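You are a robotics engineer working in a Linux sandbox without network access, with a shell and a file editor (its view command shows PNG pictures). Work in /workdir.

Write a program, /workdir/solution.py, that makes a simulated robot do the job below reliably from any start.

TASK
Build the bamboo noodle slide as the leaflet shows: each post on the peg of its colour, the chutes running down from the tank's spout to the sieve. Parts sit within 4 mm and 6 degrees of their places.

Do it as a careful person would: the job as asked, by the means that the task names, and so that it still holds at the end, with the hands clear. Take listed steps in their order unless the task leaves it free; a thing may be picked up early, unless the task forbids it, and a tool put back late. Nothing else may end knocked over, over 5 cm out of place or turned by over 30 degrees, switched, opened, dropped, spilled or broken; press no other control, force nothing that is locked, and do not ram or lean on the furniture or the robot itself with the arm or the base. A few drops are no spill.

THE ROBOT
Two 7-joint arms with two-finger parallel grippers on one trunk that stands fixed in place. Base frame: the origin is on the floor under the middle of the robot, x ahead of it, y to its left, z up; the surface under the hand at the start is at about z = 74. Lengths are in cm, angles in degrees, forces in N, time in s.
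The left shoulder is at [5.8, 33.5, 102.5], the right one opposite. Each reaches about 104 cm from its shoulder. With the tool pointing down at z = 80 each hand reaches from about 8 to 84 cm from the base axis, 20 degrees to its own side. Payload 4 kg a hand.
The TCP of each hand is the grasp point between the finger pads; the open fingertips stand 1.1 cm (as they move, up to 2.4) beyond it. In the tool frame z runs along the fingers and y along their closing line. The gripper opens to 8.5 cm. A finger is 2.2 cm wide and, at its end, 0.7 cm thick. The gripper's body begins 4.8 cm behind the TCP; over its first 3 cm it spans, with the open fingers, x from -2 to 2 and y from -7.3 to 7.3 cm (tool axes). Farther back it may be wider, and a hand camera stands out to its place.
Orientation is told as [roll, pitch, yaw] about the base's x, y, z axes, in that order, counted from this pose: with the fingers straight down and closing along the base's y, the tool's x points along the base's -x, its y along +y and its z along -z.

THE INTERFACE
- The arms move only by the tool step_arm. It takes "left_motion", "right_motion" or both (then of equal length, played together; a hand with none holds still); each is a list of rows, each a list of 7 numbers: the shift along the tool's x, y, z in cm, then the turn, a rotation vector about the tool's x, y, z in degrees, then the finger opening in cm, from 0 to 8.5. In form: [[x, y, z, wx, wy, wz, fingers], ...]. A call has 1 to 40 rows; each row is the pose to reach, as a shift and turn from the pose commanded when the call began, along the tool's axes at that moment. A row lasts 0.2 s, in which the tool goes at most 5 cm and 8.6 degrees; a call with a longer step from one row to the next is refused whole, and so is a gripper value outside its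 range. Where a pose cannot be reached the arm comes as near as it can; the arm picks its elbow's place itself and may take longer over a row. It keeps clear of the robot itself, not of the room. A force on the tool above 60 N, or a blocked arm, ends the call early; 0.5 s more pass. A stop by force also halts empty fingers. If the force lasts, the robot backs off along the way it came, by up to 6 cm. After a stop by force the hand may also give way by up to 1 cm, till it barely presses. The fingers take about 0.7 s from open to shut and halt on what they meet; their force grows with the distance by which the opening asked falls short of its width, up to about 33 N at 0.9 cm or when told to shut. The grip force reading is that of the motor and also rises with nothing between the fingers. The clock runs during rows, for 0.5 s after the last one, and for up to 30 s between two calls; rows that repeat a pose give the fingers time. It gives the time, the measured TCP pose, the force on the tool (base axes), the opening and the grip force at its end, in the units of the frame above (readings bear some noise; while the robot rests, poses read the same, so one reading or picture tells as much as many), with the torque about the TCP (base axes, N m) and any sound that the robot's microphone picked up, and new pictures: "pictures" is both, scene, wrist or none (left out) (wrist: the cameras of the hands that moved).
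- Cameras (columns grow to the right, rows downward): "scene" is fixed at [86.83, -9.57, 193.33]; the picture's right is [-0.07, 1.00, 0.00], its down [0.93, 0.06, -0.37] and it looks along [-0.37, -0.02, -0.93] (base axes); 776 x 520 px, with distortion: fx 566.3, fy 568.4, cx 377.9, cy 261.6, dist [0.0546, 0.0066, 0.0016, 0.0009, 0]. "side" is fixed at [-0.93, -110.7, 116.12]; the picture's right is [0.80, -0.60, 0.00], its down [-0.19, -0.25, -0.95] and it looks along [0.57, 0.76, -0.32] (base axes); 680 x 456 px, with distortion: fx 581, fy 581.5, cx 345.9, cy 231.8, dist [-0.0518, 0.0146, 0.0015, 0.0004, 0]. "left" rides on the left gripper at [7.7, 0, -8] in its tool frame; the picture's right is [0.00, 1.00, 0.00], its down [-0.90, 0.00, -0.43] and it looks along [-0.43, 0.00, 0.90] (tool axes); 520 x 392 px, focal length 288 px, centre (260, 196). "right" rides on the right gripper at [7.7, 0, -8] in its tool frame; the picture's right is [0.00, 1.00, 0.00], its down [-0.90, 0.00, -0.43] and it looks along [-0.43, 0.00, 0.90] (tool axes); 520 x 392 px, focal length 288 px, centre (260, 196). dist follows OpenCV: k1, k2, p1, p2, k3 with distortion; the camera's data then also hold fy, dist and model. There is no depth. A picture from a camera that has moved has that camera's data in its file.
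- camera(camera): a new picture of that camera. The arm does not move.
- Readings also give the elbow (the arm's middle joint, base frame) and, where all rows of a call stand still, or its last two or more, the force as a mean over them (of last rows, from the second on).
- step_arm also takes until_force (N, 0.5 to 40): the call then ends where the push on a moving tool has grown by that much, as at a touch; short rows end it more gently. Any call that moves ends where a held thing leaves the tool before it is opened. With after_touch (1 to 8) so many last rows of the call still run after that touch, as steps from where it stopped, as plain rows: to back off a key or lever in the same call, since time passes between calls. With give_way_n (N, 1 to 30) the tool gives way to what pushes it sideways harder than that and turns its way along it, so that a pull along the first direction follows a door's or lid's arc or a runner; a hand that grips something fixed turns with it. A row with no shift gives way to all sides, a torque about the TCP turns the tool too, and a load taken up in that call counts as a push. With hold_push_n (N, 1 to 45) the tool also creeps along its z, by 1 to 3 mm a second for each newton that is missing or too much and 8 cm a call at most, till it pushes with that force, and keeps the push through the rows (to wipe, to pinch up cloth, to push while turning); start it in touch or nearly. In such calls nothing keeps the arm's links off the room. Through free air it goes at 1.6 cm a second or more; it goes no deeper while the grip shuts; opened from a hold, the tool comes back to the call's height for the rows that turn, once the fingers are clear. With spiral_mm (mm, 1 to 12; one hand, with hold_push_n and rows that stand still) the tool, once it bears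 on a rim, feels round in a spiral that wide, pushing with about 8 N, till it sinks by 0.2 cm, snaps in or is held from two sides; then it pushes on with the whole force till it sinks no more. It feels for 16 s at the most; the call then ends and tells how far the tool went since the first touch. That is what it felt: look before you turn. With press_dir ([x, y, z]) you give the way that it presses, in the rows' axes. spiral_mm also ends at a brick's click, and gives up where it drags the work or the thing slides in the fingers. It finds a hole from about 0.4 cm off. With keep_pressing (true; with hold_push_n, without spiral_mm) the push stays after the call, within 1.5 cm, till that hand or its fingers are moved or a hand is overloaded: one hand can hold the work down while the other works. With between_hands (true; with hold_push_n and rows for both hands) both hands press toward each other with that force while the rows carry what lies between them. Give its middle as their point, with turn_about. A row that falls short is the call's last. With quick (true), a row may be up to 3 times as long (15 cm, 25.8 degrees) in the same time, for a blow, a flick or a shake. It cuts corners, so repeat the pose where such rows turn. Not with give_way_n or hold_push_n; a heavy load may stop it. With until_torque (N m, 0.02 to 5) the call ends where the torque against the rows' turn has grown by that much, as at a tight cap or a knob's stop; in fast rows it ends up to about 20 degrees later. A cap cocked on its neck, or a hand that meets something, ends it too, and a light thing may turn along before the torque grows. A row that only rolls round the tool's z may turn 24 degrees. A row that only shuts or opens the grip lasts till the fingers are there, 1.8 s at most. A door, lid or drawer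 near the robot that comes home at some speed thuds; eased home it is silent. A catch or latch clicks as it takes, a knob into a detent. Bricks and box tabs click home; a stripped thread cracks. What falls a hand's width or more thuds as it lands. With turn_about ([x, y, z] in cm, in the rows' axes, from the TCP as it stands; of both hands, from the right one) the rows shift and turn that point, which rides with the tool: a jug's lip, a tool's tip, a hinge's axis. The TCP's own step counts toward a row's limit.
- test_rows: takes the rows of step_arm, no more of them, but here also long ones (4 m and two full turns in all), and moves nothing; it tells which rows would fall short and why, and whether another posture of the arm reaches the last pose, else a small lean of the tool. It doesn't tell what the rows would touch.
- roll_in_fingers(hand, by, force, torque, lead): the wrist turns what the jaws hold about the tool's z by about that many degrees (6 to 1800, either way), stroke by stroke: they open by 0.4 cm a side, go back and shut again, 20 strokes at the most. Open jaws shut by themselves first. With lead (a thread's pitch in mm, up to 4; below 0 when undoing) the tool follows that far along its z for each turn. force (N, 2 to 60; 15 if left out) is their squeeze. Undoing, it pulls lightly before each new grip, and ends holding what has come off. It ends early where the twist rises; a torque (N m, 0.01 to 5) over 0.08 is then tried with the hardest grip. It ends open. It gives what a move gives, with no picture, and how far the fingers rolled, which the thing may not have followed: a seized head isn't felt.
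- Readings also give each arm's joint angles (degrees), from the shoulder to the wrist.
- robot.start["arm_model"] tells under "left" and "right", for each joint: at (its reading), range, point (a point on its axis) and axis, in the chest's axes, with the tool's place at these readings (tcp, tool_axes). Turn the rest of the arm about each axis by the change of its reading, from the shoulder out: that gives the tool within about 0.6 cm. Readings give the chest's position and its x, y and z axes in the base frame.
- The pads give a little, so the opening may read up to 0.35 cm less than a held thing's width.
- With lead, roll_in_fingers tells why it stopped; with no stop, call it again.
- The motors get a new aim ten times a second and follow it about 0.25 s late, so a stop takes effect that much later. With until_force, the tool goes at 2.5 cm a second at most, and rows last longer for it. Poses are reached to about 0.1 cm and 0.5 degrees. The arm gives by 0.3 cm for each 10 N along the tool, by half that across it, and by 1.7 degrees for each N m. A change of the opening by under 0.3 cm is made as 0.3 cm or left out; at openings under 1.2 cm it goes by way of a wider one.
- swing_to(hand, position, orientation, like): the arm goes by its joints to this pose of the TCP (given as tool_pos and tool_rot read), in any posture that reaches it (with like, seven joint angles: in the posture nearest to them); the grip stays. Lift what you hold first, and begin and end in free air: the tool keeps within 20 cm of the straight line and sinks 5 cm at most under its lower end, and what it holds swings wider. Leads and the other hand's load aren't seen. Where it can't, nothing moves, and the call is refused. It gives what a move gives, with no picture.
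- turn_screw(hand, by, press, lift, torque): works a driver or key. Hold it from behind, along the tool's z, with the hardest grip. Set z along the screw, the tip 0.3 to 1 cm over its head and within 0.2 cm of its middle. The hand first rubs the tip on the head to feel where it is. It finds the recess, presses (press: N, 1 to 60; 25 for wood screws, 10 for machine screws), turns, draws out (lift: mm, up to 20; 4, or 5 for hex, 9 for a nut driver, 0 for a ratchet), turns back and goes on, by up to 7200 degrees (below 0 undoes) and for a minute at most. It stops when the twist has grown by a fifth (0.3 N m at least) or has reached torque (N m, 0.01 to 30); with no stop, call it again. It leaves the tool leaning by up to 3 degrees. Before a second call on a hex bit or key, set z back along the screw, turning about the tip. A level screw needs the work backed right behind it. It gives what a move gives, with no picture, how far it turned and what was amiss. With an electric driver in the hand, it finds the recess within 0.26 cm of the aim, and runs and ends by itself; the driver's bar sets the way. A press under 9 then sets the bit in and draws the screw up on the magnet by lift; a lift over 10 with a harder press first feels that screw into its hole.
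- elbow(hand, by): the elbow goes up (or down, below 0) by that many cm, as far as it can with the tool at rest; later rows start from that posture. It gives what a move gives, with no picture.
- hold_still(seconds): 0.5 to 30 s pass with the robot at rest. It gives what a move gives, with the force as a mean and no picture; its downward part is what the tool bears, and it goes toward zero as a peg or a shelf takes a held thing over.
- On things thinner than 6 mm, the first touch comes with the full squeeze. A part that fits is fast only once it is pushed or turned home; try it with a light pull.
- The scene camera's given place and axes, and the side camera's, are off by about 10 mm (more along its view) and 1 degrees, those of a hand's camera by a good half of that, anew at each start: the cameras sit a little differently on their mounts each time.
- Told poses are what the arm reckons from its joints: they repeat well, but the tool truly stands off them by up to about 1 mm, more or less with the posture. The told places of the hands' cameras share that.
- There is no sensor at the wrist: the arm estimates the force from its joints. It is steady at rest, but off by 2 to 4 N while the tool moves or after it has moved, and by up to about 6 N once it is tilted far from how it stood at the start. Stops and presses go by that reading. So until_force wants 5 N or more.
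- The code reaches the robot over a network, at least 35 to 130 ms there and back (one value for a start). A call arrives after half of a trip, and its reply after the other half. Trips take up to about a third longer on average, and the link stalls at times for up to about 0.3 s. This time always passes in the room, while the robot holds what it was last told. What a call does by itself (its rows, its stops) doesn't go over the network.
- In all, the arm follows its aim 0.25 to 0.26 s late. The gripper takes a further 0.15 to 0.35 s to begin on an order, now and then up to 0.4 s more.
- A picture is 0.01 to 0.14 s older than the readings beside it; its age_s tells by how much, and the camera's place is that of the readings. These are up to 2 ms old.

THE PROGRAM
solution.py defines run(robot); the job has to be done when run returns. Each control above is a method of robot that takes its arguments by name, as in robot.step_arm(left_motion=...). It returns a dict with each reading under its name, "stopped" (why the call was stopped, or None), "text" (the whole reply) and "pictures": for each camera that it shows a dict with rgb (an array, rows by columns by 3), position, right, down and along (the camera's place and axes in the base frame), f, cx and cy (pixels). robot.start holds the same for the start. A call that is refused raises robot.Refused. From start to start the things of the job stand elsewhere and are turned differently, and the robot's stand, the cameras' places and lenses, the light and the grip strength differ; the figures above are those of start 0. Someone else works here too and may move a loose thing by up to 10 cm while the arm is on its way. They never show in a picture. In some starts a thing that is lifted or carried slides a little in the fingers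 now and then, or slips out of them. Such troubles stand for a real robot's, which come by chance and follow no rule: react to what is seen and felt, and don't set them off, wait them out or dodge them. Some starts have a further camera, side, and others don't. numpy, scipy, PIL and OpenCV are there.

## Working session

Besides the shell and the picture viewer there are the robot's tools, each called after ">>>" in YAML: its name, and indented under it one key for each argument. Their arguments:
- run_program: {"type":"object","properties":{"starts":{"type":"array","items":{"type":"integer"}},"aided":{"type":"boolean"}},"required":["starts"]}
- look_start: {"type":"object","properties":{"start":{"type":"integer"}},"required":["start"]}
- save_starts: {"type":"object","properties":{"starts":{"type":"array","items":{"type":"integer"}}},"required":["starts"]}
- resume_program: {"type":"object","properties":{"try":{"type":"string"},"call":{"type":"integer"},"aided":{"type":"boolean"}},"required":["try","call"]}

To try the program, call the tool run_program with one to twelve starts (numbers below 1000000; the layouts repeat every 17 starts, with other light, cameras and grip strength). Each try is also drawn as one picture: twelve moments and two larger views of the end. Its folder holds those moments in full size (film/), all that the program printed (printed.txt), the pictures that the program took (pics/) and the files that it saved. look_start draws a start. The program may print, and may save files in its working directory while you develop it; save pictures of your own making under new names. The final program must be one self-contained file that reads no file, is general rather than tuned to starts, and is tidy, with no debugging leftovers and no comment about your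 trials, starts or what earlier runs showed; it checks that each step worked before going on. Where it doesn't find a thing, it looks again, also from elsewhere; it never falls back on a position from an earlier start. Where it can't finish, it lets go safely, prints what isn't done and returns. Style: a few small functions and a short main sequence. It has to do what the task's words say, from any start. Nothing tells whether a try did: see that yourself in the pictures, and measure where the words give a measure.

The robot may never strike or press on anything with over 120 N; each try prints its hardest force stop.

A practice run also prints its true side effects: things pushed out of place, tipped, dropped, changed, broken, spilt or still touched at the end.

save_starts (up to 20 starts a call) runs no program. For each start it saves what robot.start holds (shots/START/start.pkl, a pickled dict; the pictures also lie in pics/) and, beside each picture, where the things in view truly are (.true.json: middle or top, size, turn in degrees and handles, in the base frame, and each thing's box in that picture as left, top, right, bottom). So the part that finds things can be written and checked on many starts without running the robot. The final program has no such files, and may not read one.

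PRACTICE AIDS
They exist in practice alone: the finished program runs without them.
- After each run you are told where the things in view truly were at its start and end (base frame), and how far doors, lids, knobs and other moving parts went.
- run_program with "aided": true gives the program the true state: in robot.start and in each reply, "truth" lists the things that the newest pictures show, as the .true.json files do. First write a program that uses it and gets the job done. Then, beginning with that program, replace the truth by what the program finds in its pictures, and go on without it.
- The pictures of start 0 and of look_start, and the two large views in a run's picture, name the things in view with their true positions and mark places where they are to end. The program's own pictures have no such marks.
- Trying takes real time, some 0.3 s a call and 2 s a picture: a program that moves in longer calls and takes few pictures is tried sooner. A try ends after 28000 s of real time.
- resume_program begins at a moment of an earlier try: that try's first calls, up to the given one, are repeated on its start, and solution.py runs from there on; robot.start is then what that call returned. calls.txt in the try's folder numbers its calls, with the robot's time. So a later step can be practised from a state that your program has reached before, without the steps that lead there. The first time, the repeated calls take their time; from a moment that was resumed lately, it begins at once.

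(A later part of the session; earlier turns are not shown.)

```bash
cd /workdir; ls; ls src dev runs; wc -l src/*.py dev/tail.py; cat dev/mk.sh; cat src/a_geometry.py src/b_parts.py
```

```text
calib0.py
dev
fitshape.py
fs1.py
fs2.py
fs3.py
lib0.py
mont.py
p1.pkl
p2.pkl
p3.pkl
pics
runs
shapes_dev.py
shots
solution.py
src
start0
util.py
v
dev:
all4.sh
cal0.pkl
cal1.pkl
cal10.pkl
cal11.pkl
cal12.pkl
cal13.pkl
cal14.pkl
cal15.pkl
cal16.pkl
cal2.pkl
cal3.pkl
cal4.pkl
cal5.pkl
cal6.pkl
cal7.pkl
cal8.pkl
cal9.pkl
found0.pkl
found1.pkl
found10.pkl
found11.pkl
found12.pkl
found13.pkl
found14.pkl
found15.pkl
found16.pkl
found2.pkl
found3.pkl
found4.pkl
found5.pkl
found6.pkl
found7.pkl
found8.pkl
found9.pkl
mk.sh
off.py
ortho.py
pix.pkl
survey0.py
t1.py
t10.py
t2.py
t3.py
t4.py
t5.py
t6.py
t7.py
t8.py
t9.py
tail.py

runs:
002_start0
003_start0
004_start0
005_start0
005_start10
005_start2
005_start6
006_start0
007_start0
007_start1
007_start2
007_start3
007_start4
007_start5
007_start6
007_start7
007_start8
008_start10
008_start11
008_start12
008_start13
008_start14
008_start15
008_start16
008_start9

src:
a_geometry.py
b_parts.py
c_sight.py
d_arm.py
e_bench.py
f_plan.py
g_task.py
  221 src/a_geometry.py
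  188 src/b_parts.py
  298 src/c_sight.py
  121 src/d_arm.py
  136 src/e_bench.py
  158 src/f_plan.py
  399 src/g_task.py
   46 dev/tail.py
 1567 total
cd /workdir; if [ "$1" = final ]; then cat src/*.py | grep -v '# DEV$' > solution.py; else cat src/*.py dev/tail.py > solution.py; fi; python -c "import solution"; wc -l solution.py
"""Builds the bamboo noodle slide of the leaflet.

The hand cameras are calibrated on the base, every part is found by fitting its model to the pictures, and each
part is measured again before it is gripped, in the fingers, and once it is in its place. Units: cm, degrees, N.
"""
import itertools
from collections import Counter, namedtuple
from functools import cached_property, lru_cache

import cv2
import numpy as np
from numpy.linalg import inv, norm
from scipy import ndimage
from scipy.optimize import least_squares
from scipy.spatial import cKDTree
from scipy.spatial.transform import Rotation

# ---------------------------------------------------------------- frames

UP = np.array([0.0, 0.0, 1.0])
SAME = np.eye(4)


def frame(rotation=np.eye(3), place=(0, 0, 0)):
    T = np.eye(4)
    T[:3, :3], T[:3, 3] = rotation, place
    return T


def shift(x=0.0, y=0.0, z=0.0):
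    return frame(place=(x, y, z))


def turn(x=0.0, y=0.0, z=0.0):
    """A turn given as a rotation vector."""
    return frame(cv2.Rodrigues(np.radians([x, y, z], dtype=float))[0])


def turn_of(T):
    return Rotation.from_matrix(T[:3, :3]).as_rotvec(degrees=True)


def moved(T, points):
    return np.asarray(points, float) @ T[:3, :3].T + T[:3, 3]


def unit(v):
    return v / np.maximum(norm(v, axis=-1, keepdims=True), 1e-9)


def angle(a, b):
    return np.degrees(np.arccos(np.clip(unit(np.asarray(a, float)) @ unit(np.asarray(b, float)), -1, 1)))


def heading(v):
    return np.degrees(np.arctan2(v[1], v[0]))


def nudged(T, step, about=(0, 0, 0)):
    """T shifted by step[:3] and turned by step[3:] (outer axes) about one of its own points."""
    pivot = moved(T, about)
    return shift(*(pivot + step[:3])) @ turn(*step[3:]) @ shift(*-pivot) @ T


def spaced(length, step):
    """Fractions of a length, evenly spread about a step apart."""
    count = max(1, int(np.ceil(length / step)))
    return (np.arange(count) + 0.5) / count


# ---------------------------------------------------------------- solids

GREEN, PALE, WOOD, BOARD, COPPER, BROWN, RED, YELLOW, BLUE, WHITE, GREY, BLACK, CHINA, EDGE = range(1, 15)
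FACE = 16  # added to a paint to tell two neighbouring faces of one colour apart


class Box:
    def __init__(self, T, size, paint):
        self.T, self.back, self.half, self.paints = T, inv(T), np.array(size) / 2, [paint]
        self.centre, self.radius = T[:3, 3], norm(self.half)

    def hit(self, eye, rays):
        """Depth and paint where rays (in the solid's frame) first meet it."""
        rays = np.where(np.abs(rays) < 1e-9, 1e-9, rays)
        middle, reach = -eye / rays, self.half / np.abs(rays)
        enter, leave = (middle - reach).max(1), (middle + reach).min(1)
        return np.where((enter < leave) & (enter > 0), enter, np.inf), np.full(len(rays), self.paints[0])

    def edges(self, eye, step):
        """Points on the lines that may show as edges from the eye, and the lines' directions."""
        points, along = [], []
        for axis, a, b in itertools.product(range(3), (-1, 1), (-1, 1)):
            s = 2 * spaced(2 * self.half[axis], step) - 1
            points.append(np.roll(np.c_[s, a + 0 * s, b + 0 * s], axis, 1) * self.half)
            along.append(np.tile(np.eye(3)[axis], (len(s), 1)))
        return np.vstack(points), np.vstack(along)

    def skin(self, step):
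        grid = np.meshgrid(*[np.linspace(-1, 1, int(2 * h / step) + 2) for h in self.half])
        points = np.stack(grid, -1).reshape(-1, 3)
        return points[np.abs(points).max(1) == 1] * self.half


class Lathe:
    """A profile of (radius, height, paint of the next stretch) spun about z; a half one keeps only x > 0.

    The profile runs outward along the bottom, up the outside and inward along the top.
    """

    def __init__(self, T, profile, half=False):
        self.T, self.back, self.is_half = T, inv(T), half
        self.corners = np.array([p[:2] for p in profile], float)
        self.paints = np.array([p[2] for p in profile[:-1]])
        self.start, self.run = self.corners[:-1], np.diff(self.corners, axis=0)
        self.a, self.b = unit(self.run)[:, 1], -unit(self.run)[:, 0]
        self.c = self.a * self.start[:, 0] + self.b * self.start[:, 1]
        middle = (self.corners[:, 1].min() + self.corners[:, 1].max()) / 2
        self.centre, self.radius = moved(T, (0, 0, middle)), norm(self.corners - (0, middle), axis=1).max()

    def hit(self, eye, rays):
        a, b, (x, y, z) = self.a, self.b, rays.T[:, :, None]
        k = self.c - b * eye[2]
        A = a * a * (x * x + y * y) - (b * z) ** 2
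        B = a * a * (eye[0] * x + eye[1] * y) + k * b * z
        C = a * a * (eye[0] ** 2 + eye[1] ** 2) - k * k
        with np.errstate(all="ignore"):
            t = np.where(a == 0, k / np.minimum(b * z, -1e-9), (-B - np.sign(a) * np.sqrt(B * B - A * C)) / A)
            r = np.hypot(eye[0] + t * x, eye[1] + t * y) - self.start[:, 0]
            h = eye[2] + t * z - self.start[:, 1]
            s = (r * self.run[:, 0] + h * self.run[:, 1]) / (self.run ** 2).sum(1)
            good = (t > 0) & (s >= 0) & (s <= 1) & (np.abs(a * r + b * h) < 1e-3)
            if self.is_half:
                good &= eye[0] + t * x > 0
        t = np.where(good, t, np.inf)
        return t.min(1), self.paints[t.argmin(1)]

    def circle(self, r, z, step):
        w = 2 * np.pi * spaced(2 * np.pi * r, step)
        return np.c_[r * np.cos(w), r * np.sin(w), z + 0 * w], np.c_[-np.sin(w), np.cos(w), 0 * w]

    def edges(self, eye, step):
        lines = [self.circle(r, z, step) for r, z in np.unique(self.corners, axis=0) if r > 0]
        for start, run, a, b, c in zip(self.start, self.run, self.a, self.b, self.c):
            lean, reach = c - b * eye[2], a * np.hypot(eye[0], eye[1])
            for side in (-1, 1) if abs(lean) < abs(reach) else ():
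                w = np.arctan2(eye[1], eye[0]) + side * np.arccos(lean / reach)
                plane = np.array([[np.cos(w), np.sin(w), 0], [0, 0, 1]])
                s = spaced(norm(run), step)[:, None]
                lines.append(((start + s * run) @ plane, unit(run @ plane) + 0 * s))
        points, along = (np.vstack(column) for column in zip(*lines))
        keep = (points[:, 0] > 0) | (not self.is_half)
        return points[keep], along[keep]

    def skin(self, step):
        rings = [start + s * run for start, run in zip(self.start, self.run)
                 for s in np.linspace(0, 1, int(norm(run) / step) + 2)[:-1]] + [self.corners[-1]]
        points = np.vstack([self.circle(r, z, step)[0] for r, z in rings])
        return points[(points[:, 0] > 0) | (not self.is_half)]


class Shape:
    """Solids joined rigidly; it rests at certain tilts, spins change nothing and lookalike turns change little."""

    def __init__(self, name, solids, rests=((0, 0),), spins=(SAME,), grips=(), lookalikes=(), step=0.4):
        self.name, self.solids, self.spins, self.grips = name, solids, np.array(spins), grips
        self.lookalikes, self.paints = lookalikes, list({p % FACE for s in solids for p in s.paints} - {BLACK})
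        self.skin = np.vstack([moved(s.T, s.skin(step)) for s in solids])
        self.centre = (self.skin.min(0) + self.skin.max(0)) / 2
        self.radius = norm(self.skin - self.centre, axis=1).max() + 0.1
        self.rests = [self.grounded(turn(*tilt)) for tilt in rests]
        self.is_round = len(spins) > 2

    def grounded(self, T):
        """The pose T moved so that the shape stands on the origin."""
        return shift(*-moved(T, self.centre)[:2], -moved(T, self.skin)[:, 2].min()) @ T


class Thing:
    """A shape at a pose."""

    def __init__(self, shape, T):
        self.shape, self.T = shape, T

    @property
    def centre(self):
        return moved(self.T, self.shape.centre)

    @property
    def skin(self):
        return moved(self.T, self.shape.skin)

    def edges(self, eye, step):
        points, along = [], []
        for solid in self.shape.solids:
            T = self.T @ solid.T
            own_points, own_along = solid.edges((eye - T[:3, 3]) @ T[:3, :3], step)
            points.append(moved(T, own_points))
            along.append(own_along @ T[:3, :3].T)
        return np.vstack(points), np.vstack(along)


def passing(eye, rays, ball):
    """Which rays pass through the ball that holds a shape or solid."""
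    to = ball.centre - eye
    return np.flatnonzero(to @ to - (rays @ to) ** 2 < ball.radius ** 2)


def cast(things, eye, rays):
    """Depth, paint and index of the thing that each unit ray meets first (inf, 0, -1 where it meets none)."""
    depth, paint, owner = np.full(len(rays), np.inf), np.zeros(len(rays), int), np.full(len(rays), -1)
    for index, thing in enumerate(things):
        own_eye, own_rays = (eye - thing.T[:3, 3]) @ thing.T[:3, :3], rays @ thing.T[:3, :3]
        near = passing(own_eye, own_rays, thing.shape)
        for solid in thing.shape.solids if len(near) else ():
            some = near[passing(own_eye, own_rays[near], solid)]
            if len(some):
                t, p = solid.hit(moved(solid.back, own_eye), own_rays[some] @ solid.T[:3, :3])
                first = t < depth[some]
                depth[some[first]], paint[some[first]], owner[some[first]] = t[first], p[first], index
    return depth, paint, owner



# ---------------------------------------------------------------- the kit

TABLE_TOP, BASE_TOP, TRAY_TOP = 74.0, 1.6, 0.8
FINGERS_DOWN = turn(y=180)
SPINS = [turn(z=a) for a in range(0, 360, 15)]
PEGS = {RED: [(9.08, -9.04), (-1.92, -9.04)], YELLOW: [(10.5, 6.45), (10.5, -4.55)],
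        BLUE: [(-5.02, 8.26), (5.98, 8.26)], WHITE: [(-12.23, 10.86), (-12.23, 5.66)]}
POST_HEIGHTS = {RED: 3.8, YELLOW: 7.6, BLUE: 11.4, WHITE: 14.8}
CUP_RINGS, TUB_RING = [(-3.84, 0.68), (3.97, -0.32)], (-9.24, -7.54)
SPOUT_HEIGHT = 3.46

Grip = namedtuple("Grip", "T width opening cost firm")


def fingertips(width):
    """How far the fingertips stand beyond the TCP at an opening."""
    return 1.1 + 5.75 * (np.sqrt(1 - ((width / 2 - 0.57) / 5.75) ** 2) - 0.765)


def grips(contact, width, bites, tilts=(0, 15, 30, 45, 60), flips=(0,), gap=0.9, cost=0.0, firm=True):
    """Tool poses that close along the y of a contact frame, from above it or tilted about that y.

    A bite is how far the fingertips reach past the contact. Grips that aren't firm serve only to set a part down.
    """
    return [Grip(contact @ turn(y=tilt) @ turn(z=flip) @ FINGERS_DOWN @ shift(z=bite - fingertips(width)), width,
                 min(width + 2 * gap * share, 8.5), cost + rank + (tilt / 25) ** 2 + 3 * (1 - share), firm)
            for (rank, bite), tilt, flip, share
            in itertools.product(enumerate(bites), sorted({*tilts, *-np.array(tilts)}), flips, (1, 0.5))]


def make_base():
    solids = [Box(shift(z=BASE_TOP / 2), (31.4, 26.2, BASE_TOP), BOARD)]
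    for paint, places in PEGS.items():
        for place in places:
            T = shift(*place, BASE_TOP + 0.01)
            solids.append(Lathe(T, [(1.8, 0, paint), (1.25, 0)]))
            solids.append(Lathe(T, [(0.6, 0, PALE), (0.6, 1.5, PALE), (0.45, 1.8, PALE), (0, 1.8)]))
    for place, r in [(CUP_RINGS[0], 2.48), (CUP_RINGS[1], 2.48), (TUB_RING, 4.98)]:
        profile = [(r + 0.37, 0, BROWN), (r + 0.37, 0.22, BROWN), (r, 0.22, BROWN), (r, 0)]
        solids.append(Lathe(shift(*place, BASE_TOP), profile))
    return Shape("base", solids, step=0.5)


def make_post(name, band):
    h = POST_HEIGHTS[band]
    profile = [(0, 1.9, BLACK), (0.68, 1.9, BLACK), (0.68, 0, GREEN), (1.19, 0, GREEN), (1.19, 0.5, band),
               (1.24, 0.5, band), (1.24, 1.8, band), (1.19, 1.8, GREEN), (1.19, h, PALE), (0.6, h, PALE + FACE),
               (0.6, h + 0.9, PALE), (0.42, h + 1.2, PALE), (0, h + 1.2)]
    high = grips(shift(z=max(h - 1.6, 2.6)), 2.38, (1.7, 0.8))
    low = grips(shift(z=h / 2 + 0.6), 2.38, (0.3,), tilts=(30, 45, 60), cost=3)
    return Shape(name, [Lathe(SAME, profile)], [(0, 0), (0, 90)], SPINS, high + low)


def make_chute():
    axis = shift(z=4.17) @ turn(y=4)
    pipe = [(0, -9.5, PALE), (2.1, -9.5, GREEN), (2.1, 9.5, PALE), (1.7, 9.5, PALE + FACE), (1.7, -9.1, PALE + FACE),
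            (0, -9.1)]
    solids = [Lathe(axis @ turn(y=90), pipe, half=True), Box(axis @ shift(x=-9.3), (0.4, 3.4, 0.01), PALE)]
    solids += [Box(axis @ shift(y=y), (19, 0.4, 0.01), PALE) for y in (-1.9, 1.9)]
    for x, h in ((-5.5, 2.7), (5.5, 1.95)):
        profile = [(0, 1.3, BLACK), (0.68, 1.3, BLACK), (0.68, 0, GREEN), (1.23, 0, GREEN), (1.23, h, GREEN), (0, h)]
        solids.append(Lathe(shift(x), profile))
    across = [grip for flip in (0, 180) for x, cost in ((1.6, 0), (4, 2))
              for grip in grips(turn(z=flip) @ shift(x, 0, 4.0), 4.16, (1.5,), (0, 15, 30, 45), gap=0.8, cost=cost)]
    end = grips(axis @ shift(x=-9.3) @ turn(z=90), 0.4, (0.8,), (0, 35, 42), (0, 180), cost=3, firm=False)
    legs = [grip for x in (-5.5, 5.5) for grip in
            grips(shift(x, 0, 1) @ turn(x=180) @ turn(z=90), 2.46, (0.5,), (45,), (0, 180), cost=3, firm=False)]
    return Shape("chute", solids, [(0, 0), (79, 0), (-79, 0), (180, 0)], grips=across + end + legs,
                 lookalikes=[turn(z=180)])


def make_tank():
    body = [(0, 1.8, GREEN), (2.87, 1.8, GREEN), (2.87, 8, PALE), (2.42, 8, PALE + FACE), (2.42, 2.6, PALE + FACE),
            (0, 2.6)]
    boss = [(0.96, 2.6, COPPER), (0.96, 4.5, COPPER), (0.65, 4.5, BLACK), (0.65, 2.9, BLACK), (0, 2.9)]
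    solids = [Lathe(SAME, body), Lathe(shift(z=SPOUT_HEIGHT) @ turn(y=90), boss), Box(shift(z=1.62), (2.4, 7.6, 0.36), PALE)]
    solids += [Lathe(shift(y=y), [(0, 0, GREEN), (1.26, 0, GREEN), (1.26, 1.5)]) for y in (-2.6, 2.6)]
    round_about = [grip for spin in SPINS for grip in grips(spin @ shift(z=6.3), 5.78, (1.3, 0.3), (0, 20, 35, 50))]
    return Shape("tank", solids, [(0, 0), (0, -83), (78, 0), (-78, 0), (180, 0)], grips=round_about,
                 lookalikes=[turn(z=a) for a in (30, -30, 60, -60, 90, 180)])


def make_lid():
    profile = [(0, 0, PALE), (2.3, 0, PALE), (2.3, 0.6, PALE), (2.9, 0.6, PALE), (2.9, 1.1, PALE), (0.85, 1.1, BROWN),
               (0.85, 2.55, BROWN), (0, 2.55)]
    knob = grips(shift(z=2.1), 1.7, (0.65, 0.3), (0, 15, 30))
    disc = grips(shift(z=0.85), 5.8, (0.4, 0.1), (0, 15, 30, 45, 75, 105, 135), cost=4)
    return Shape("lid", [Lathe(SAME, profile)], [(0, 0), (0, 145)], SPINS, knob + disc)


def make_spout():
    profile = [(0, -1, BLACK), (0.36, -1, BLACK), (0.36, -2.6, PALE), (0.48, -2.6, PALE), (0.58, -2.45, PALE),
               (0.58, 2.45, PALE), (0.48, 2.6, PALE), (0.36, 2.6, BLACK), (0.36, 1, BLACK), (0, 1)]
    spins = [spin @ end for spin in SPINS[::2] for end in (SAME, turn(y=180))]
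    near_end = grips(shift(z=1.2) @ turn(y=90), 1.16, (0.36, 0.05), (0, 15, 30), (0, 180))
    return Shape("spout", [Lathe(SAME, profile)], [(0, 90)], spins, near_end)


def make_cup():
    profile = [(0, 0, WHITE), (2.26, 0, CHINA), (2.82, 4.55, WHITE), (2.49, 4.55, CHINA), (1.98, 0.5, CHINA), (0, 0.5)]
    outside = grips(shift(z=3.6), 5.56, (1.2, 0.3))
    wall = grips(shift(0, 2.6, 4.1) @ turn(x=-7), 0.35, (1.2,), (0, 15), (0, 180), gap=0.6, cost=4)
    return Shape("cup", [Lathe(SAME, profile)], [(0, 0), (0, 83), (180, 0)], SPINS, outside + wall)


def make_tub():
    profile = [(0, 0, WOOD), (4.66, 0, WOOD + FACE), (5.01, 4.1, WOOD), (4.38, 4.1, WOOD + FACE), (4.1, 0.7, WOOD),
               (0, 0.7)]
    wall = grips(shift(0, 4.55, 3.1) @ turn(x=-4.7), 0.93, (1.4,), (0, 15, 30), (0, 180))
    return Shape("tub", [Lathe(SAME, profile)], [(0, 0), (180, 0)], SPINS, wall)


def make_sieve():
    profile = [(0, 0, WOOD), (3.1, 0, WOOD), (4.1, 2.38, PALE), (4.78, 2.38, PALE), (4.78, 3.13, PALE),
               (3.84, 3.13, WOOD), (2.8, 0.4, WOOD), (0, 0.4)]
    flange = grips(shift(0, 4.28, 2.8), 1.05, (0.17,), (0, 15), (0, 180), gap=0.7)
    return Shape("sieve", [Lathe(SAME, profile)], [(0, 0), (180, 0)], SPINS, flange)


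def make_tray(name, size, studs=()):
    solids = [Box(shift(z=TRAY_TOP / 2), (*size, TRAY_TOP), BROWN)]
    solids += [Box(shift(x, y, TRAY_TOP + h / 2), (long, wide, h), BROWN) for x, y, long, wide, h in studs]
    return Shape(name, solids, step=0.5)


def make_gripper(width):
    """The fingers and palm as their own camera sees them, a little enlarged."""
    def link(a, b, thick, wide):
        a, b = np.array(a), np.array(b)
        return shift(0, *(a + b) / 2) @ turn(x=-heading((b - a)[::-1])), (wide, thick, norm(b - a) + thick * 0.6)

    y, tip = width / 2, fingertips(width)
    bend = np.arccos((y - 0.57) / 5.75) - np.radians(56.8)
    finger = [(shift(0, y + 0.7, tip - 1.8), (2.6, 1.6, 4.0)), (shift(0, y + 1.55, tip - 4.8), (3.3, 3.2, 2.4)),
              link((1.32, -7.75), (y + 0.75, tip - 4.45), 1.6, 4.2),
              link((y + 2.4, tip - 5.1), (3.06 + 3.17 * np.cos(bend), -8.35 + 3.17 * np.sin(bend)), 1.7, 3.1)]
    boxes = [Box(side @ T, size, BLACK) for T, size in finger for side in (SAME, turn(z=180))]
    return Shape("gripper", boxes + [Box(shift(z=-7.7), (4.3, 7.8, 6.2), BLACK)], step=4)


BASE, CHUTE, TANK, LID, SPOUT = make_base(), make_chute(), make_tank(), make_lid(), make_spout()
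CUP, TUB, SIEVE = make_cup(), make_tub(), make_sieve()
POSTS = {band: make_post(f"{name} post", band)
         for name, band in (("white", WHITE), ("blue", BLUE), ("yellow", YELLOW), ("red", RED))}
STUDS = [(x, y, 0.8, 0.8, 1.1) for x in (5, 11.8) for y in (-9.3, -3.1, 3.1, 9.3)]
TRAYS = [make_tray("post tray", (30, 25), STUDS + [(-11.9, y, 2.5, 0.5, 0.8) for y in (5.3, 8.9)]),
         make_tray("chute tray", (30, 26))]
PAGE = turn(y=30)
LEAFLET = Shape("leaflet", [Box(PAGE @ shift(0.1, 0, 15.6), (0.2, 42, 30), WHITE)], step=0.7)

# A step puts a shape at a pose on the base. It goes in along a way for a depth and is pressed home with a force;
# its anchors are the points of earlier steps' parts that carry it.
Step = namedtuple("Step", "shape T depth force anchors way", defaults=((), (0, 0, -1)))


def leaflet_steps():
    """The steps in the leaflet's order."""
    def add(*fields):
        steps.append(Step(*fields))
        return len(steps) - 1

    def stand(band):
        return [(add(POSTS[band], shift(*peg, BASE_TOP), 1.8, 14), (0, 0, POST_HEIGHTS[band] + 1)) for peg in PEGS[band]]

    def bridge(shape, band, tops, yaw):
        T = shift(*np.mean(PEGS[band], axis=0), BASE_TOP + POST_HEIGHTS[band]) @ turn(z=yaw)
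        return add(shape, T, 1.2, 14, tops)

    steps = []
    tub = add(TUB, shift(*TUB_RING, BASE_TOP), 0.3, 6)
    for ring in CUP_RINGS:
        add(CUP, shift(*ring, BASE_TOP), 0.3, 6)
    add(SIEVE, steps[tub].T @ shift(z=1.72), 2.4, 6, [(tub, (0, 0, 4.1))])
    red, yellow = stand(RED), stand(YELLOW)
    bridge(CHUTE, RED, red, 180)
    bridge(CHUTE, YELLOW, yellow, -90)
    blue, white = stand(BLUE), stand(WHITE)
    bridge(CHUTE, BLUE, blue, 0)
    tank = bridge(TANK, WHITE, white, 0)
    add(LID, steps[tank].T @ shift(z=7.4), 0.6, 10, [(tank, (0, 0, 8))])
    add(SPOUT, steps[tank].T @ shift(5.7, 0, SPOUT_HEIGHT) @ turn(y=90), 1.4, 10,
        [(tank, (x, 0, SPOUT_HEIGHT)) for x in (3, 4.5)], (-1, 0, 0))
    return steps


STEPS = leaflet_steps()
```

```bash
cd /workdir; cat src/c_sight.py src/d_arm.py
```

```text
# ---------------------------------------------------------------- pictures

# For each paint: hue, saturation, spread along and across the hue, log brightness and its spread, contrast with
# the surroundings and its spread, and how common the paint is.
COLOURS = np.array([
    (76, 0.43, 0.10, 0.060, 4.50, 0.45, -0.05, 0.35, 1.0),
    (46, 0.28, 0.07, 0.022, 5.10, 0.45, 0.25, 0.35, 1.0),
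    (34, 0.38, 0.08, 0.022, 4.85, 0.40, 0.00, 0.25, 1.0),
    (24, 0.41, 0.06, 0.018, 5.20, 0.22, 0.00, 0.12, 3.0),
    (23, 0.60, 0.08, 0.035, 4.70, 0.40, 0.10, 0.35, 0.3),
    (22, 0.26, 0.08, 0.020, 4.65, 0.30, -0.20, 0.30, 3.0),
    (5, 0.56, 0.08, 0.040, 4.90, 0.45, 0.00, 0.30, 0.3),
    (45, 0.60, 0.08, 0.028, 4.90, 0.45, 0.10, 0.30, 0.3),
    (226, 0.40, 0.12, 0.050, 4.70, 0.50, -0.10, 0.35, 0.3),
    (30, 0.03, 0.05, 0.025, 5.25, 0.35, 0.35, 0.25, 1.0),
    (30, 0.01, 0.05, 0.030, 4.95, 0.30, 0.00, 0.12, 3.0),
    (30, 0.05, 0.12, 0.060, 3.70, 0.55, -0.20, 0.45, 2.0)])
CELL, BORDER = 0.5, 50
gripper_of = lru_cache(64)(make_gripper)


def features(rgb):
    """Two opponent colour axes, log brightness and contrast for each pixel."""
    r, g, b = np.moveaxis(rgb, -1, 0)
    top = rgb.max(-1) + 8
    around = cv2.medianBlur(np.clip(top[::2, ::2], 0, 255).astype("u1"), 15)
    around = cv2.resize(around, top.shape[::-1]).astype("f4")
    return (r - (g + b) / 2) / top, 0.866 * (g - b) / top, np.log(top), np.log(top / around)


def paint_odds(rgb):
    """How likely each paint is at each pixel, from 0 to 255."""
    a, b, light, contrast = features(rgb)
    odds = [np.full_like(a, 2e-3)]
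    for hue, saturation, along, across, bright, bright_by, lift, lift_by, share in COLOURS.astype("f4"):
        cos, sin = np.cos(np.radians(hue)), np.sin(np.radians(hue))
        off = (((a * cos + b * sin - saturation) / along) ** 2 + ((b * cos - a * sin) / across) ** 2
               + ((light - bright) / bright_by) ** 2 + ((contrast - lift) / lift_by) ** 2)
        odds.append(share / (along * across * bright_by * lift_by) * (1 + off / 8) ** -6)
    odds = np.array(odds) / sum(odds)
    odds[WOOD] += 0.4 * odds[PALE]
    odds[PALE] += 0.8 * odds[WHITE] * (light > 5.45)
    slope = np.hypot(*np.gradient(light)) + np.hypot(*np.gradient(a)) + np.hypot(*np.gradient(b))
    edge = cv2.dilate(slope ** 4 / (slope ** 4 + 0.04 ** 4), np.ones((3, 3)))
    return (255 * np.array([*odds, odds[WHITE] + odds[GREY], edge]).clip(0, 1)).astype("u1")


def grey_of(pictures):
    """The colour that grey has in a camera's pictures."""
    pixels = np.vstack([rgb[::4, ::4].reshape(-1, 3) for rgb in pictures]).astype(float)
    pixels = pixels[(pixels.min(1) > 85) & (pixels.max(1) < 245)]
    tints, grey = pixels / pixels.mean(1, keepdims=True), np.ones(3)
    for reach in (0.16, 0.12, 0.08, 0.08):
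        grey = np.median(tints[norm(tints - grey, axis=1) < reach], axis=0)
    return grey


class View:
    """A picture from a hand's camera."""

    def __init__(self, hand, picture):
        axes = Rotation.from_matrix(np.c_[picture["right"], picture["down"], picture["along"]])
        self.hand, self.told, self.raw = hand, frame(axes.as_matrix(), picture["position"]), picture["rgb"]
        self.focal, self.middle = picture["f"], np.array([picture["cx"], picture["cy"]]) - 0.5
        self.size = np.array(self.raw.shape[1::-1])
        self.gripper = Thing(gripper_of(round(min(hand.read("gripper_width"), 8.5), 1)), hand.pose)

    @property
    def T(self):
        return self.told @ self.hand.mount

    @cached_property
    def rgb(self):
        return cv2.GaussianBlur((self.raw / self.hand.grey).astype("f4"), (0, 0), 0.7)

    @cached_property
    def odds(self):
        return paint_odds(self.rgb)

    def project(self, points):
        """Pixels and depths of points; those behind the camera land outside the picture."""
        own = (points - self.T[:3, 3]) @ self.T[:3, :3]
        depth = np.maximum(own[..., 2:], 1e-3)
        return own[..., :2] / depth * self.focal + self.middle, depth[..., 0]

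    def inside(self, spots, margin=2):
        return ((spots > margin) & (spots < self.size - 1 - margin)).all(-1)

    def rays(self, spots):
        return unit(np.c_[(spots - self.middle) / self.focal, np.ones(len(spots))]) @ self.T[:3, :3].T

    def cast(self, things, spots):
        """What the pixels should show; the camera's own gripper is the last owner."""
        return cast([*things, self.gripper], self.T[:3, 3], self.rays(spots))

    def chance(self, paints, spots):
        column, row = np.moveaxis(np.clip(np.rint(spots), 0, self.size - 1).astype(int), -1, 0)
        return self.odds[paints % FACE, row, column] / 255

    def flattened(self, image, plane, cells, beyond=0):
        """An image of this view laid on a grid of cells along a frame's x (rows) and y (columns)."""
        lens = np.array([[self.focal, 0, self.middle[0]], [0, self.focal, self.middle[1]], [0, 0, 1]])
        warp = lens @ (inv(self.T) @ plane)[:3, [1, 0, 3]] * (CELL, CELL, 1)
        return cv2.warpPerspective(image, warp, cells[::-1], borderValue=beyond,
                                   flags=cv2.WARP_INVERSE_MAP | cv2.INTER_NEAREST)

    def faces(self, thing):
        spot, depth = self.project(thing.centre)
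        return depth > 2 and self.inside(spot, -0.7 * self.focal * thing.shape.radius / depth)


# ---------------------------------------------------------------- fitting a model to pictures

Outline = namedtuple("Outline", "view points along paints worth")
TRIALS = np.random.default_rng(0).normal(size=(400, 6)) * np.linspace(0, 1, 400)[:, None] ** 0.3


def across(view, points, along):
    """The pixels of edge points and the edges' normals there."""
    spots = view.project(points)[0]
    return spots, unit(view.project(points + 0.01 * along)[0] - spots) @ [[0, -1], [1, 0]]


def outline(view, things, others):
    """The edges of things that a view should show, with the paints on their two sides."""
    eye = view.T[:3, 3]
    edges = [t.edges(eye, (3 + t.shape.radius / 6) * norm(t.centre - eye) / view.focal) for t in things]
    points, along = (np.vstack(column) for column in zip(*edges))
    seen = view.inside(view.project(points)[0], 4)
    points, along = points[seen], along[seen]
    spots, normals = across(view, points, along)
    sides = view.cast([*things, *others], np.vstack([spots - 0.2 * normals, spots + 0.2 * normals]))
    depth, paint, owner = (values.reshape(2, -1) for values in sides)
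    keep = ((paint[0] != paint[1]) | (owner[0] != owner[1])) & (owner < len(things) + len(others)).all(0)
    keep &= (depth.min(0) > norm(points - eye, axis=1) - 0.6) & ((owner >= 0) & (owner < len(things))).any(0)
    paints = paint[:, keep] % FACE
    return Outline(view, points[keep], along[keep], paints, np.where(paints[0] == paints[1], 0.5, 1))


def crossings(line, spots, normals, reach):
    """For each edge point: the three offsets along its normal that look most like that edge, and how much so."""
    offsets = np.arange(-reach - 1, reach + 1.1, 0.5)
    probe = spots[:, None] + offsets[:, None] * normals[:, None]
    beside = 1.2 * (normals @ [[0, -1], [1, 0]])[:, None]
    rgb = sum(cv2.remap(line.view.rgb, (probe + k * beside).astype("f4"), None, cv2.INTER_CUBIC,
                        borderMode=cv2.BORDER_REPLICATE) for k in (-1, 0, 1)) / 3
    slope = norm(rgb[:, 2:] - rgb[:, :-2], axis=2)
    before, here, after, probe = slope[:, :-2], slope[:, 1:-1], slope[:, 2:], probe[:, 2:-2]
    likeness = ((here >= before) & (here > after)) * here ** 2 / (here ** 2 + 8 ** 2)
    for sign, own, other in ((-1, *line.paints), (1, *line.paints[::-1])):
        chance = line.view.chance(np.where(own > 0, own, other)[:, None], probe + sign * 1.6 * normals[:, None])
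        likeness = likeness * (0.3 + 0.7 * np.sqrt(np.where(own[:, None] > 0, chance, 1 - chance)))
    exact = offsets[2:-2] + 0.25 * (before - after) / np.minimum(before - 2 * here + after, -1e-6)
    best = np.argsort(-likeness, axis=1)[:, :3]
    return np.take_along_axis(exact, best, 1), np.take_along_axis(likeness, best, 1)


def evidence_of(line, change, axes, reach):
    """How the edge points' offsets follow a small motion along and about the axes, and where their edges may be."""
    view, points = line.view, moved(change, line.points)
    spots, normals = across(view, points, line.along @ change[:3, :3].T)
    depth = view.project(points)[1][:, None]
    pull = np.c_[normals * view.focal, -((spots - view.middle) * normals).sum(1)] / depth @ view.T[:3, :3].T
    gain = np.c_[pull @ axes[:3, :3], np.radians(np.cross(points - axes[:3, 3], pull)) @ axes[:3, :3]]
    pixels = int(np.clip(2.5 * np.percentile(norm(gain * reach, axis=1), 80), 3, 40))
    return gain, *crossings(line, spots, normals, pixels), line.worth


def agreement(gain, offsets, likeness, step, blur):
    """How well each edge candidate agrees with a motion."""
    return likeness * np.exp(-0.5 * ((offsets - (step @ gain.T)[..., None]) / blur) ** 2)


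def fit(things, views, others, spread, axes=None):
    """The motion that lays the things' edges on those in the views, and the share of edges that then match.

    The spread says how far the things may be off, along and about the axes (the room's, at their centre).
    """
    axes = shift(*things[0].centre) if axes is None else axes
    spread, total, change, match = np.array(spread, float), np.zeros(6), SAME, 0.0
    for stage in range(3):
        if stage < 2:
            placed, drawn = [Thing(t.shape, change @ t.T) for t in things], change
            lines = [outline(view, shown, others) for view in views if (shown := list(filter(view.faces, placed)))]
            lines = [line for line in lines if len(line.points) > 5]
            if sum(len(line.points) for line in lines) < 15:
                return SAME, 0.0
        here = change @ axes
        found = [evidence_of(line, change @ inv(drawn), here, spread * (1, 0.2, 0)[stage]) for line in lines]
        gain, offsets, likeness, worth = (np.concatenate(column) for column in zip(*found))
        step, blur = np.zeros(6), (2.5, 1.5, 0.8)[stage]
        if stage == 0:
            few = slice(None, None, len(gain) // 300 + 1)
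            blur = max(1.5, 0.35 * np.median(norm(gain * spread, axis=1)))
            scores = agreement(gain[few], offsets[few], likeness[few], TRIALS * spread, blur).max(2) @ worth[few]
            step = TRIALS[np.argmax(scores * (1 - 0.01 * (TRIALS ** 2).sum(1)))] * spread
        for blur in np.geomspace(blur, 0.8, 8):
            fits = agreement(gain, offsets, likeness, step, blur) + 1e-9
            target = (fits * offsets).sum(1) / fits.sum(1)
            weight = worth * fits.sum(1) / (fits.sum(1) + 0.15) / max(blur, 1.5) ** 2
            step = np.linalg.solve((gain.T * weight) @ gain + np.diag(spread ** -2),
                                   gain.T @ (weight * target) - total / spread ** 2)
        total += step
        change = here @ shift(*step[:3]) @ turn(*step[3:]) @ inv(axes)
        match = np.average(agreement(gain, offsets, likeness, step, 1.0).max(1), weights=worth)
    return change, match


def colour_match(thing, views, others):
    """How well the pixels that a thing should cover have its colours; small patches count almost as large ones."""
    sums, counts = np.full(FACE, 1.5), np.full(FACE, 4.0)
    for view in filter(lambda view: view.faces(thing), views):
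        spots = view.project(thing.skin[::len(thing.shape.skin) // 400 + 1])[0]
        spots = 0.92 * spots + 0.08 * spots.mean(0)
        spots = spots[view.inside(spots)]
        _, paint, owner = view.cast([thing, *others], spots)
        paint, spots = paint[owner == 0] % FACE, spots[owner == 0]
        sums += np.bincount(paint, np.sqrt(view.chance(paint, spots)), FACE)
        counts += np.bincount(paint, minlength=FACE)
    return np.average((sums / counts)[thing.shape.paints], weights=counts[thing.shape.paints] ** 0.25)


# ---------------------------------------------------------------- searching the table


@lru_cache
def template(shape, rest):
    """Groups of points that show from above on a resting shape, each with its paint and its weight."""
    thing, rng, seen = Thing(shape, shape.rests[rest]), np.random.default_rng(1), []
    aims = thing.centre + rng.uniform(-1, 1, (5, 4000, 3)) * (shape.radius + 1.5)
    eyes = thing.centre + 90 * unit(np.array([(0, 0, 2), (1, 0, 2), (-1, 0, 2), (0, 1, 2), (0, -1, 2)]))
    for eye, rays in zip(eyes, unit(aims - eyes[:, None])):
        depth, paint, _ = cast([thing], eye, rays)
        seen.append(np.c_[eye + rays * np.minimum(depth, 200)[:, None], paint % FACE][paint % FACE % BLACK > 0])
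    seen = rng.permutation(np.vstack(seen))
    counts = np.bincount(seen[:, 3].astype(int))
    groups = [(paint, seen[seen[:, 3] == paint][:50, :3], counts[paint] ** 0.3 / (counts ** 0.3).sum())
              for paint in np.flatnonzero(counts)]
    rims = rng.permutation(thing.edges(eyes[0], 0.3)[0])
    rims = rims[cast([thing], eyes[0], unit(rims - eyes[0]))[0] > norm(rims - eyes[0], axis=1) - 0.2][:50]
    gap = cKDTree(thing.skin[:, :2]).query(aims[0, :, :2])[0]
    around = np.c_[aims[0, (gap > 0.7) & (gap < 1.5), :2][:40], np.full(40, np.median(rims[:, 2]))]
    return groups + [(EDGE, rims, 0.6), (EDGE, around, -0.3), (counts.argmax(), around, -0.3)]


class Evidence:
    """How much of each paint the views show at the points of a grid, where known things leave them open."""

    def __init__(self, views, known, low, high):
        self.corner = np.array(low) - BORDER * CELL
        self.cells = tuple(((np.array(high) - low) / CELL).astype(int) + 2 * BORDER)
        self.views, self.floors, self.layers = views, [], {}
        for view in views:
            spots = np.stack(np.meshgrid(*[np.arange(1, n, 3.0) for n in view.size]), -1)
            depth, _, owner = view.cast(known, spots.reshape(-1, 2))
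            height = view.T[2, 3] + view.rays(spots.reshape(-1, 2))[:, 2] * np.minimum(depth, 500)
            covers = np.array([bool(thing.shape.grips) for thing in known] + [True, False])
            floor = np.where(covers[owner], 999, np.where(owner < 0, 0, height)).reshape(spots.shape[:2])
            self.floors.append(cv2.resize(cv2.dilate(floor.astype("f4"), np.ones((2, 2))), tuple(view.size),
                                          interpolation=cv2.INTER_NEAREST))

    def layer(self, paint, z):
        """The mean chance of a paint at a height; paint 0 gives which views see each point."""
        if (paint, z) not in self.layers:
            grid = shift(*self.corner, z), self.cells
            if paint == 0:
                layer = np.array([v.flattened(f, *grid, 999) < z + 1.5 for v, f in zip(self.views, self.floors)])
            else:
                shown = np.sqrt(np.array([v.flattened(v.odds[paint], *grid) for v in self.views], "f4") / 255)
                layer = (shown * self.layer(0, z)).sum(0) / (self.layer(0, z).sum(0, dtype="f4") + 0.3)
            self.layers[paint, z] = layer
        return self.layers[paint, z]

    def table(self):
        """The near right and far left corners of the grey top."""
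        grey = self.layer(CHINA, TABLE_TOP)[BORDER:-BORDER, BORDER:-BORDER] > 0.6
        right, left = np.flatnonzero(grey[28:96].mean(0) > 0.5)[[0, -1]]
        near = np.argmax(grey[:, right:left].mean(1) > 0.5)
        return self.corner + CELL * (BORDER + np.array([(near, right), (len(grey), left)]))

    def candidates(self, shape, rest, height, count):
        """The poses in which a shape resting at a height best explains the colours."""
        upright = shape.is_round and abs(shape.rests[rest][2, 2]) > 0.99
        yaws = 360 * spaced(360, 360 if upright else min(15, 60 / shape.radius))
        rows, columns = np.array(self.cells) - 2 * BORDER
        scores = np.zeros((len(yaws), rows, columns), "f4")
        for (paint, points, weight), (score, yaw) in itertools.product(template(shape, rest), zip(scores, yaws)):
            cells = np.rint(moved(shift(z=height) @ turn(z=yaw), points) / CELL).astype(int) + (BORDER, BORDER, 0)
            total = np.zeros_like(score)
            for row, column, level in cells:
                total += self.layer(paint, level * CELL)[row:row + rows, column:column + columns]
            score += weight / len(points) * total
        peaks = np.argwhere(scores == ndimage.maximum_filter(scores, (3, 7, 7), mode=("wrap", "nearest", "nearest")))
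        peaks = peaks[np.argsort(-scores[tuple(peaks.T)])[:count]]
        return [shift(*self.corner + CELL * (peak[1:] + BORDER), height) @ turn(z=yaws[peak[0]]) @ shape.rests[rest]
                for peak in peaks]


# ---------------------------------------------------------------- arms

SIDES = {"left": 1, "right": -1}
UPPER_ARM, FOREARM, WRIST_TO_TCP = 42.08, 31.44, 30.95
JOINT_LIMITS = np.array([175, 126, 175, 145, 175, 117, 175])
JOINT_SIGNS = {"left": np.array([-1, 1, 1, 1, 1, 1, 1]), "right": np.array([1, 1, -1, 1, -1, 1, -1])}
WIDE_OPEN = 8.5


class Trouble(Exception):
    """A step did not go as it should."""


def shoulder(side):
    return np.array([6, 33.5 * SIDES[side], 102.5])


def posture(side, poses):
    """For tool poses: the joint angles with the elbow up, the reach to spare, and the elbow's and wrist's places."""
    wrist = poses[:, :3, 3] - WRIST_TO_TCP * poses[:, :3, 2] - shoulder(side)
    span, n = norm(wrist, axis=1, keepdims=True), unit(wrist)
    along = np.minimum((UPPER_ARM ** 2 - FOREARM ** 2 + span ** 2) / (2 * span), UPPER_ARM - 0.01)
    elbow = along * n + np.sqrt(UPPER_ARM ** 2 - along ** 2) * unit(UP - n * n[:, 2:])
    u, f, hinge = unit(elbow), unit(wrist - elbow), unit(np.cross(UP, n))
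    N = np.stack([np.cross(hinge, f), hinge, f], 1) @ poses[:, :3, :3]
    joints = [np.arctan2(n[:, 1], n[:, 0]), np.arcsin((np.cross(UP, u) * hinge).sum(1)), 0 * n[:, 0],
              np.arccos((u * f).sum(1).clip(-1, 1)), np.arctan2(N[:, 1, 2], N[:, 0, 2]),
              np.arccos(N[:, 2, 2].clip(-1, 1)), np.arctan2(-N[:, 2, 1], N[:, 2, 0])]
    return (np.degrees(joints).T * JOINT_SIGNS[side], UPPER_ARM + FOREARM - span[:, 0],
            elbow + shoulder(side), wrist + shoulder(side))


def slack(side, poses):
    """How far tool poses keep from the arm's limits and from a straight wrist, roughly in degrees."""
    joints, spare, _, _ = posture(side, np.reshape(poses, (-1, 4, 4)))
    to_limits = ((JOINT_LIMITS - np.abs(joints)) * (1, 1, 1, 1, 0.4, 1, 0.5)).min(1)
    return np.min([to_limits, 6 * spare, 2 * (joints[:, 5] - 12)], axis=0).reshape(np.shape(poses)[:-2])


def course_of(side, T, roll=None):
    """A tool pose as place, lean and yaw; the yaw is counted on past a full turn as the last joint's roll is."""
    lean = unit(np.cross(-UP, T[:3, 2])) * angle(-UP, T[:3, 2])
    yaw = heading(-(turn(*-lean) @ T)[:3, 0])
    joints, _, _, wrist = posture(side, T[None])
    rough = heading(wrist[0] - shoulder(side)) + 180 - SIDES[side] * (joints[0, 6] if roll is None else roll)
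    return np.r_[T[:3, 3], lean[:2], yaw + 360 * np.round((rough - yaw) / 360)]


def poses_of(courses):
    flat = np.reshape(courses, (-1, 6))
    turns = (Rotation.from_rotvec(flat[:, 3:] * (1, 1, 0), degrees=True)
             * Rotation.from_rotvec(flat[:, 3:] * (0, 0, 1), degrees=True))
    poses = np.tile(SAME, (len(flat), 1, 1))
    poses[:, :3, :3], poses[:, :3, 3] = turns.as_matrix(), flat[:, :3]
    return (poses @ FINGERS_DOWN).reshape(*np.shape(courses)[:-1], 4, 4)


def paced(courses, pace):
    """The poses of rows that follow courses at so many cm a row at the most, easing in and out."""
    gaps = np.diff(courses, axis=0)
    rows = np.r_[0, np.cumsum(np.maximum(norm(gaps[:, :3], axis=1) / pace, norm(gaps[:, 3:], axis=1) / 8) + 1e-6)]
    count = int(np.ceil(rows[-1])) + 2 if rows[-1] > 0.5 else 1
    speed = np.minimum(np.minimum(np.arange(count), np.arange(count)[::-1]) + 1, 3)
    at = rows[-1] * np.cumsum(speed) / speed.sum()
    return poses_of(np.transpose([np.interp(at, rows, column) for column in np.transpose(courses)]))


class Hand:
    """One arm: its last reading, its camera's true mounting and what it holds (in the tool's frame)."""

    def __init__(self, robot, side):
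        self.robot, self.side, self.reading, self.opening = robot, side, robot.start, WIDE_OPEN
        self.mount, self.grey, self.load, self.grip = SAME, np.ones(3), None, None

    def read(self, name):
        return self.reading[f"{self.side}_{name}"]

    @property
    def pose(self):
        turned = Rotation.from_euler("xyz", self.read("tool_rot"), degrees=True).as_matrix()
        return frame(turned, self.read("tool_pos")) @ FINGERS_DOWN

    @property
    def course(self):
        return course_of(self.side, self.pose, self.read("joint angles")[6])

    @property
    def carried(self):
        return Thing(self.load.shape, self.pose @ self.load.T)

    def play(self, poses, openings=None, **options):
        """Runs through the poses; tells why the arm stopped early, if it did."""
        openings = np.full(len(poses), self.opening) if openings is None else openings
        for first in range(0, len(poses), 40):
            steps = inv(self.pose) @ poses[first:first + 40]
            rows = [[*step[:3, 3].tolist(), *turn_of(step).tolist(), float(opening)]
                    for step, opening in zip(steps, openings[first:])]
            self.reading = self.robot.step_arm(**{f"{self.side}_motion": rows}, **options)
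            self.opening = rows[-1][-1]
            if self.reading["stopped"]:
                return self.reading["stopped"]
        return None

    def go(self, T, pace=2.0, **options):
        """Goes straight to a pose nearby."""
        start, end = self.course, course_of(self.side, T)
        end[5] += 360 * np.round((start[5] - end[5]) / 360)
        return self.play(paced([start, end], pace), **options)

    def set_fingers(self, opening):
        self.play([self.pose], [opening])

    def raise_elbow(self):
        """Brings the elbow back up if it has swung aside."""
        if norm(posture(self.side, self.pose[None])[2][0] - self.read("elbow")) > 11:
            self.reading = self.robot.elbow(hand=self.side, by=30)

    def look(self):
        return View(self, self.robot.camera(camera=self.side)["pictures"][self.side])
```

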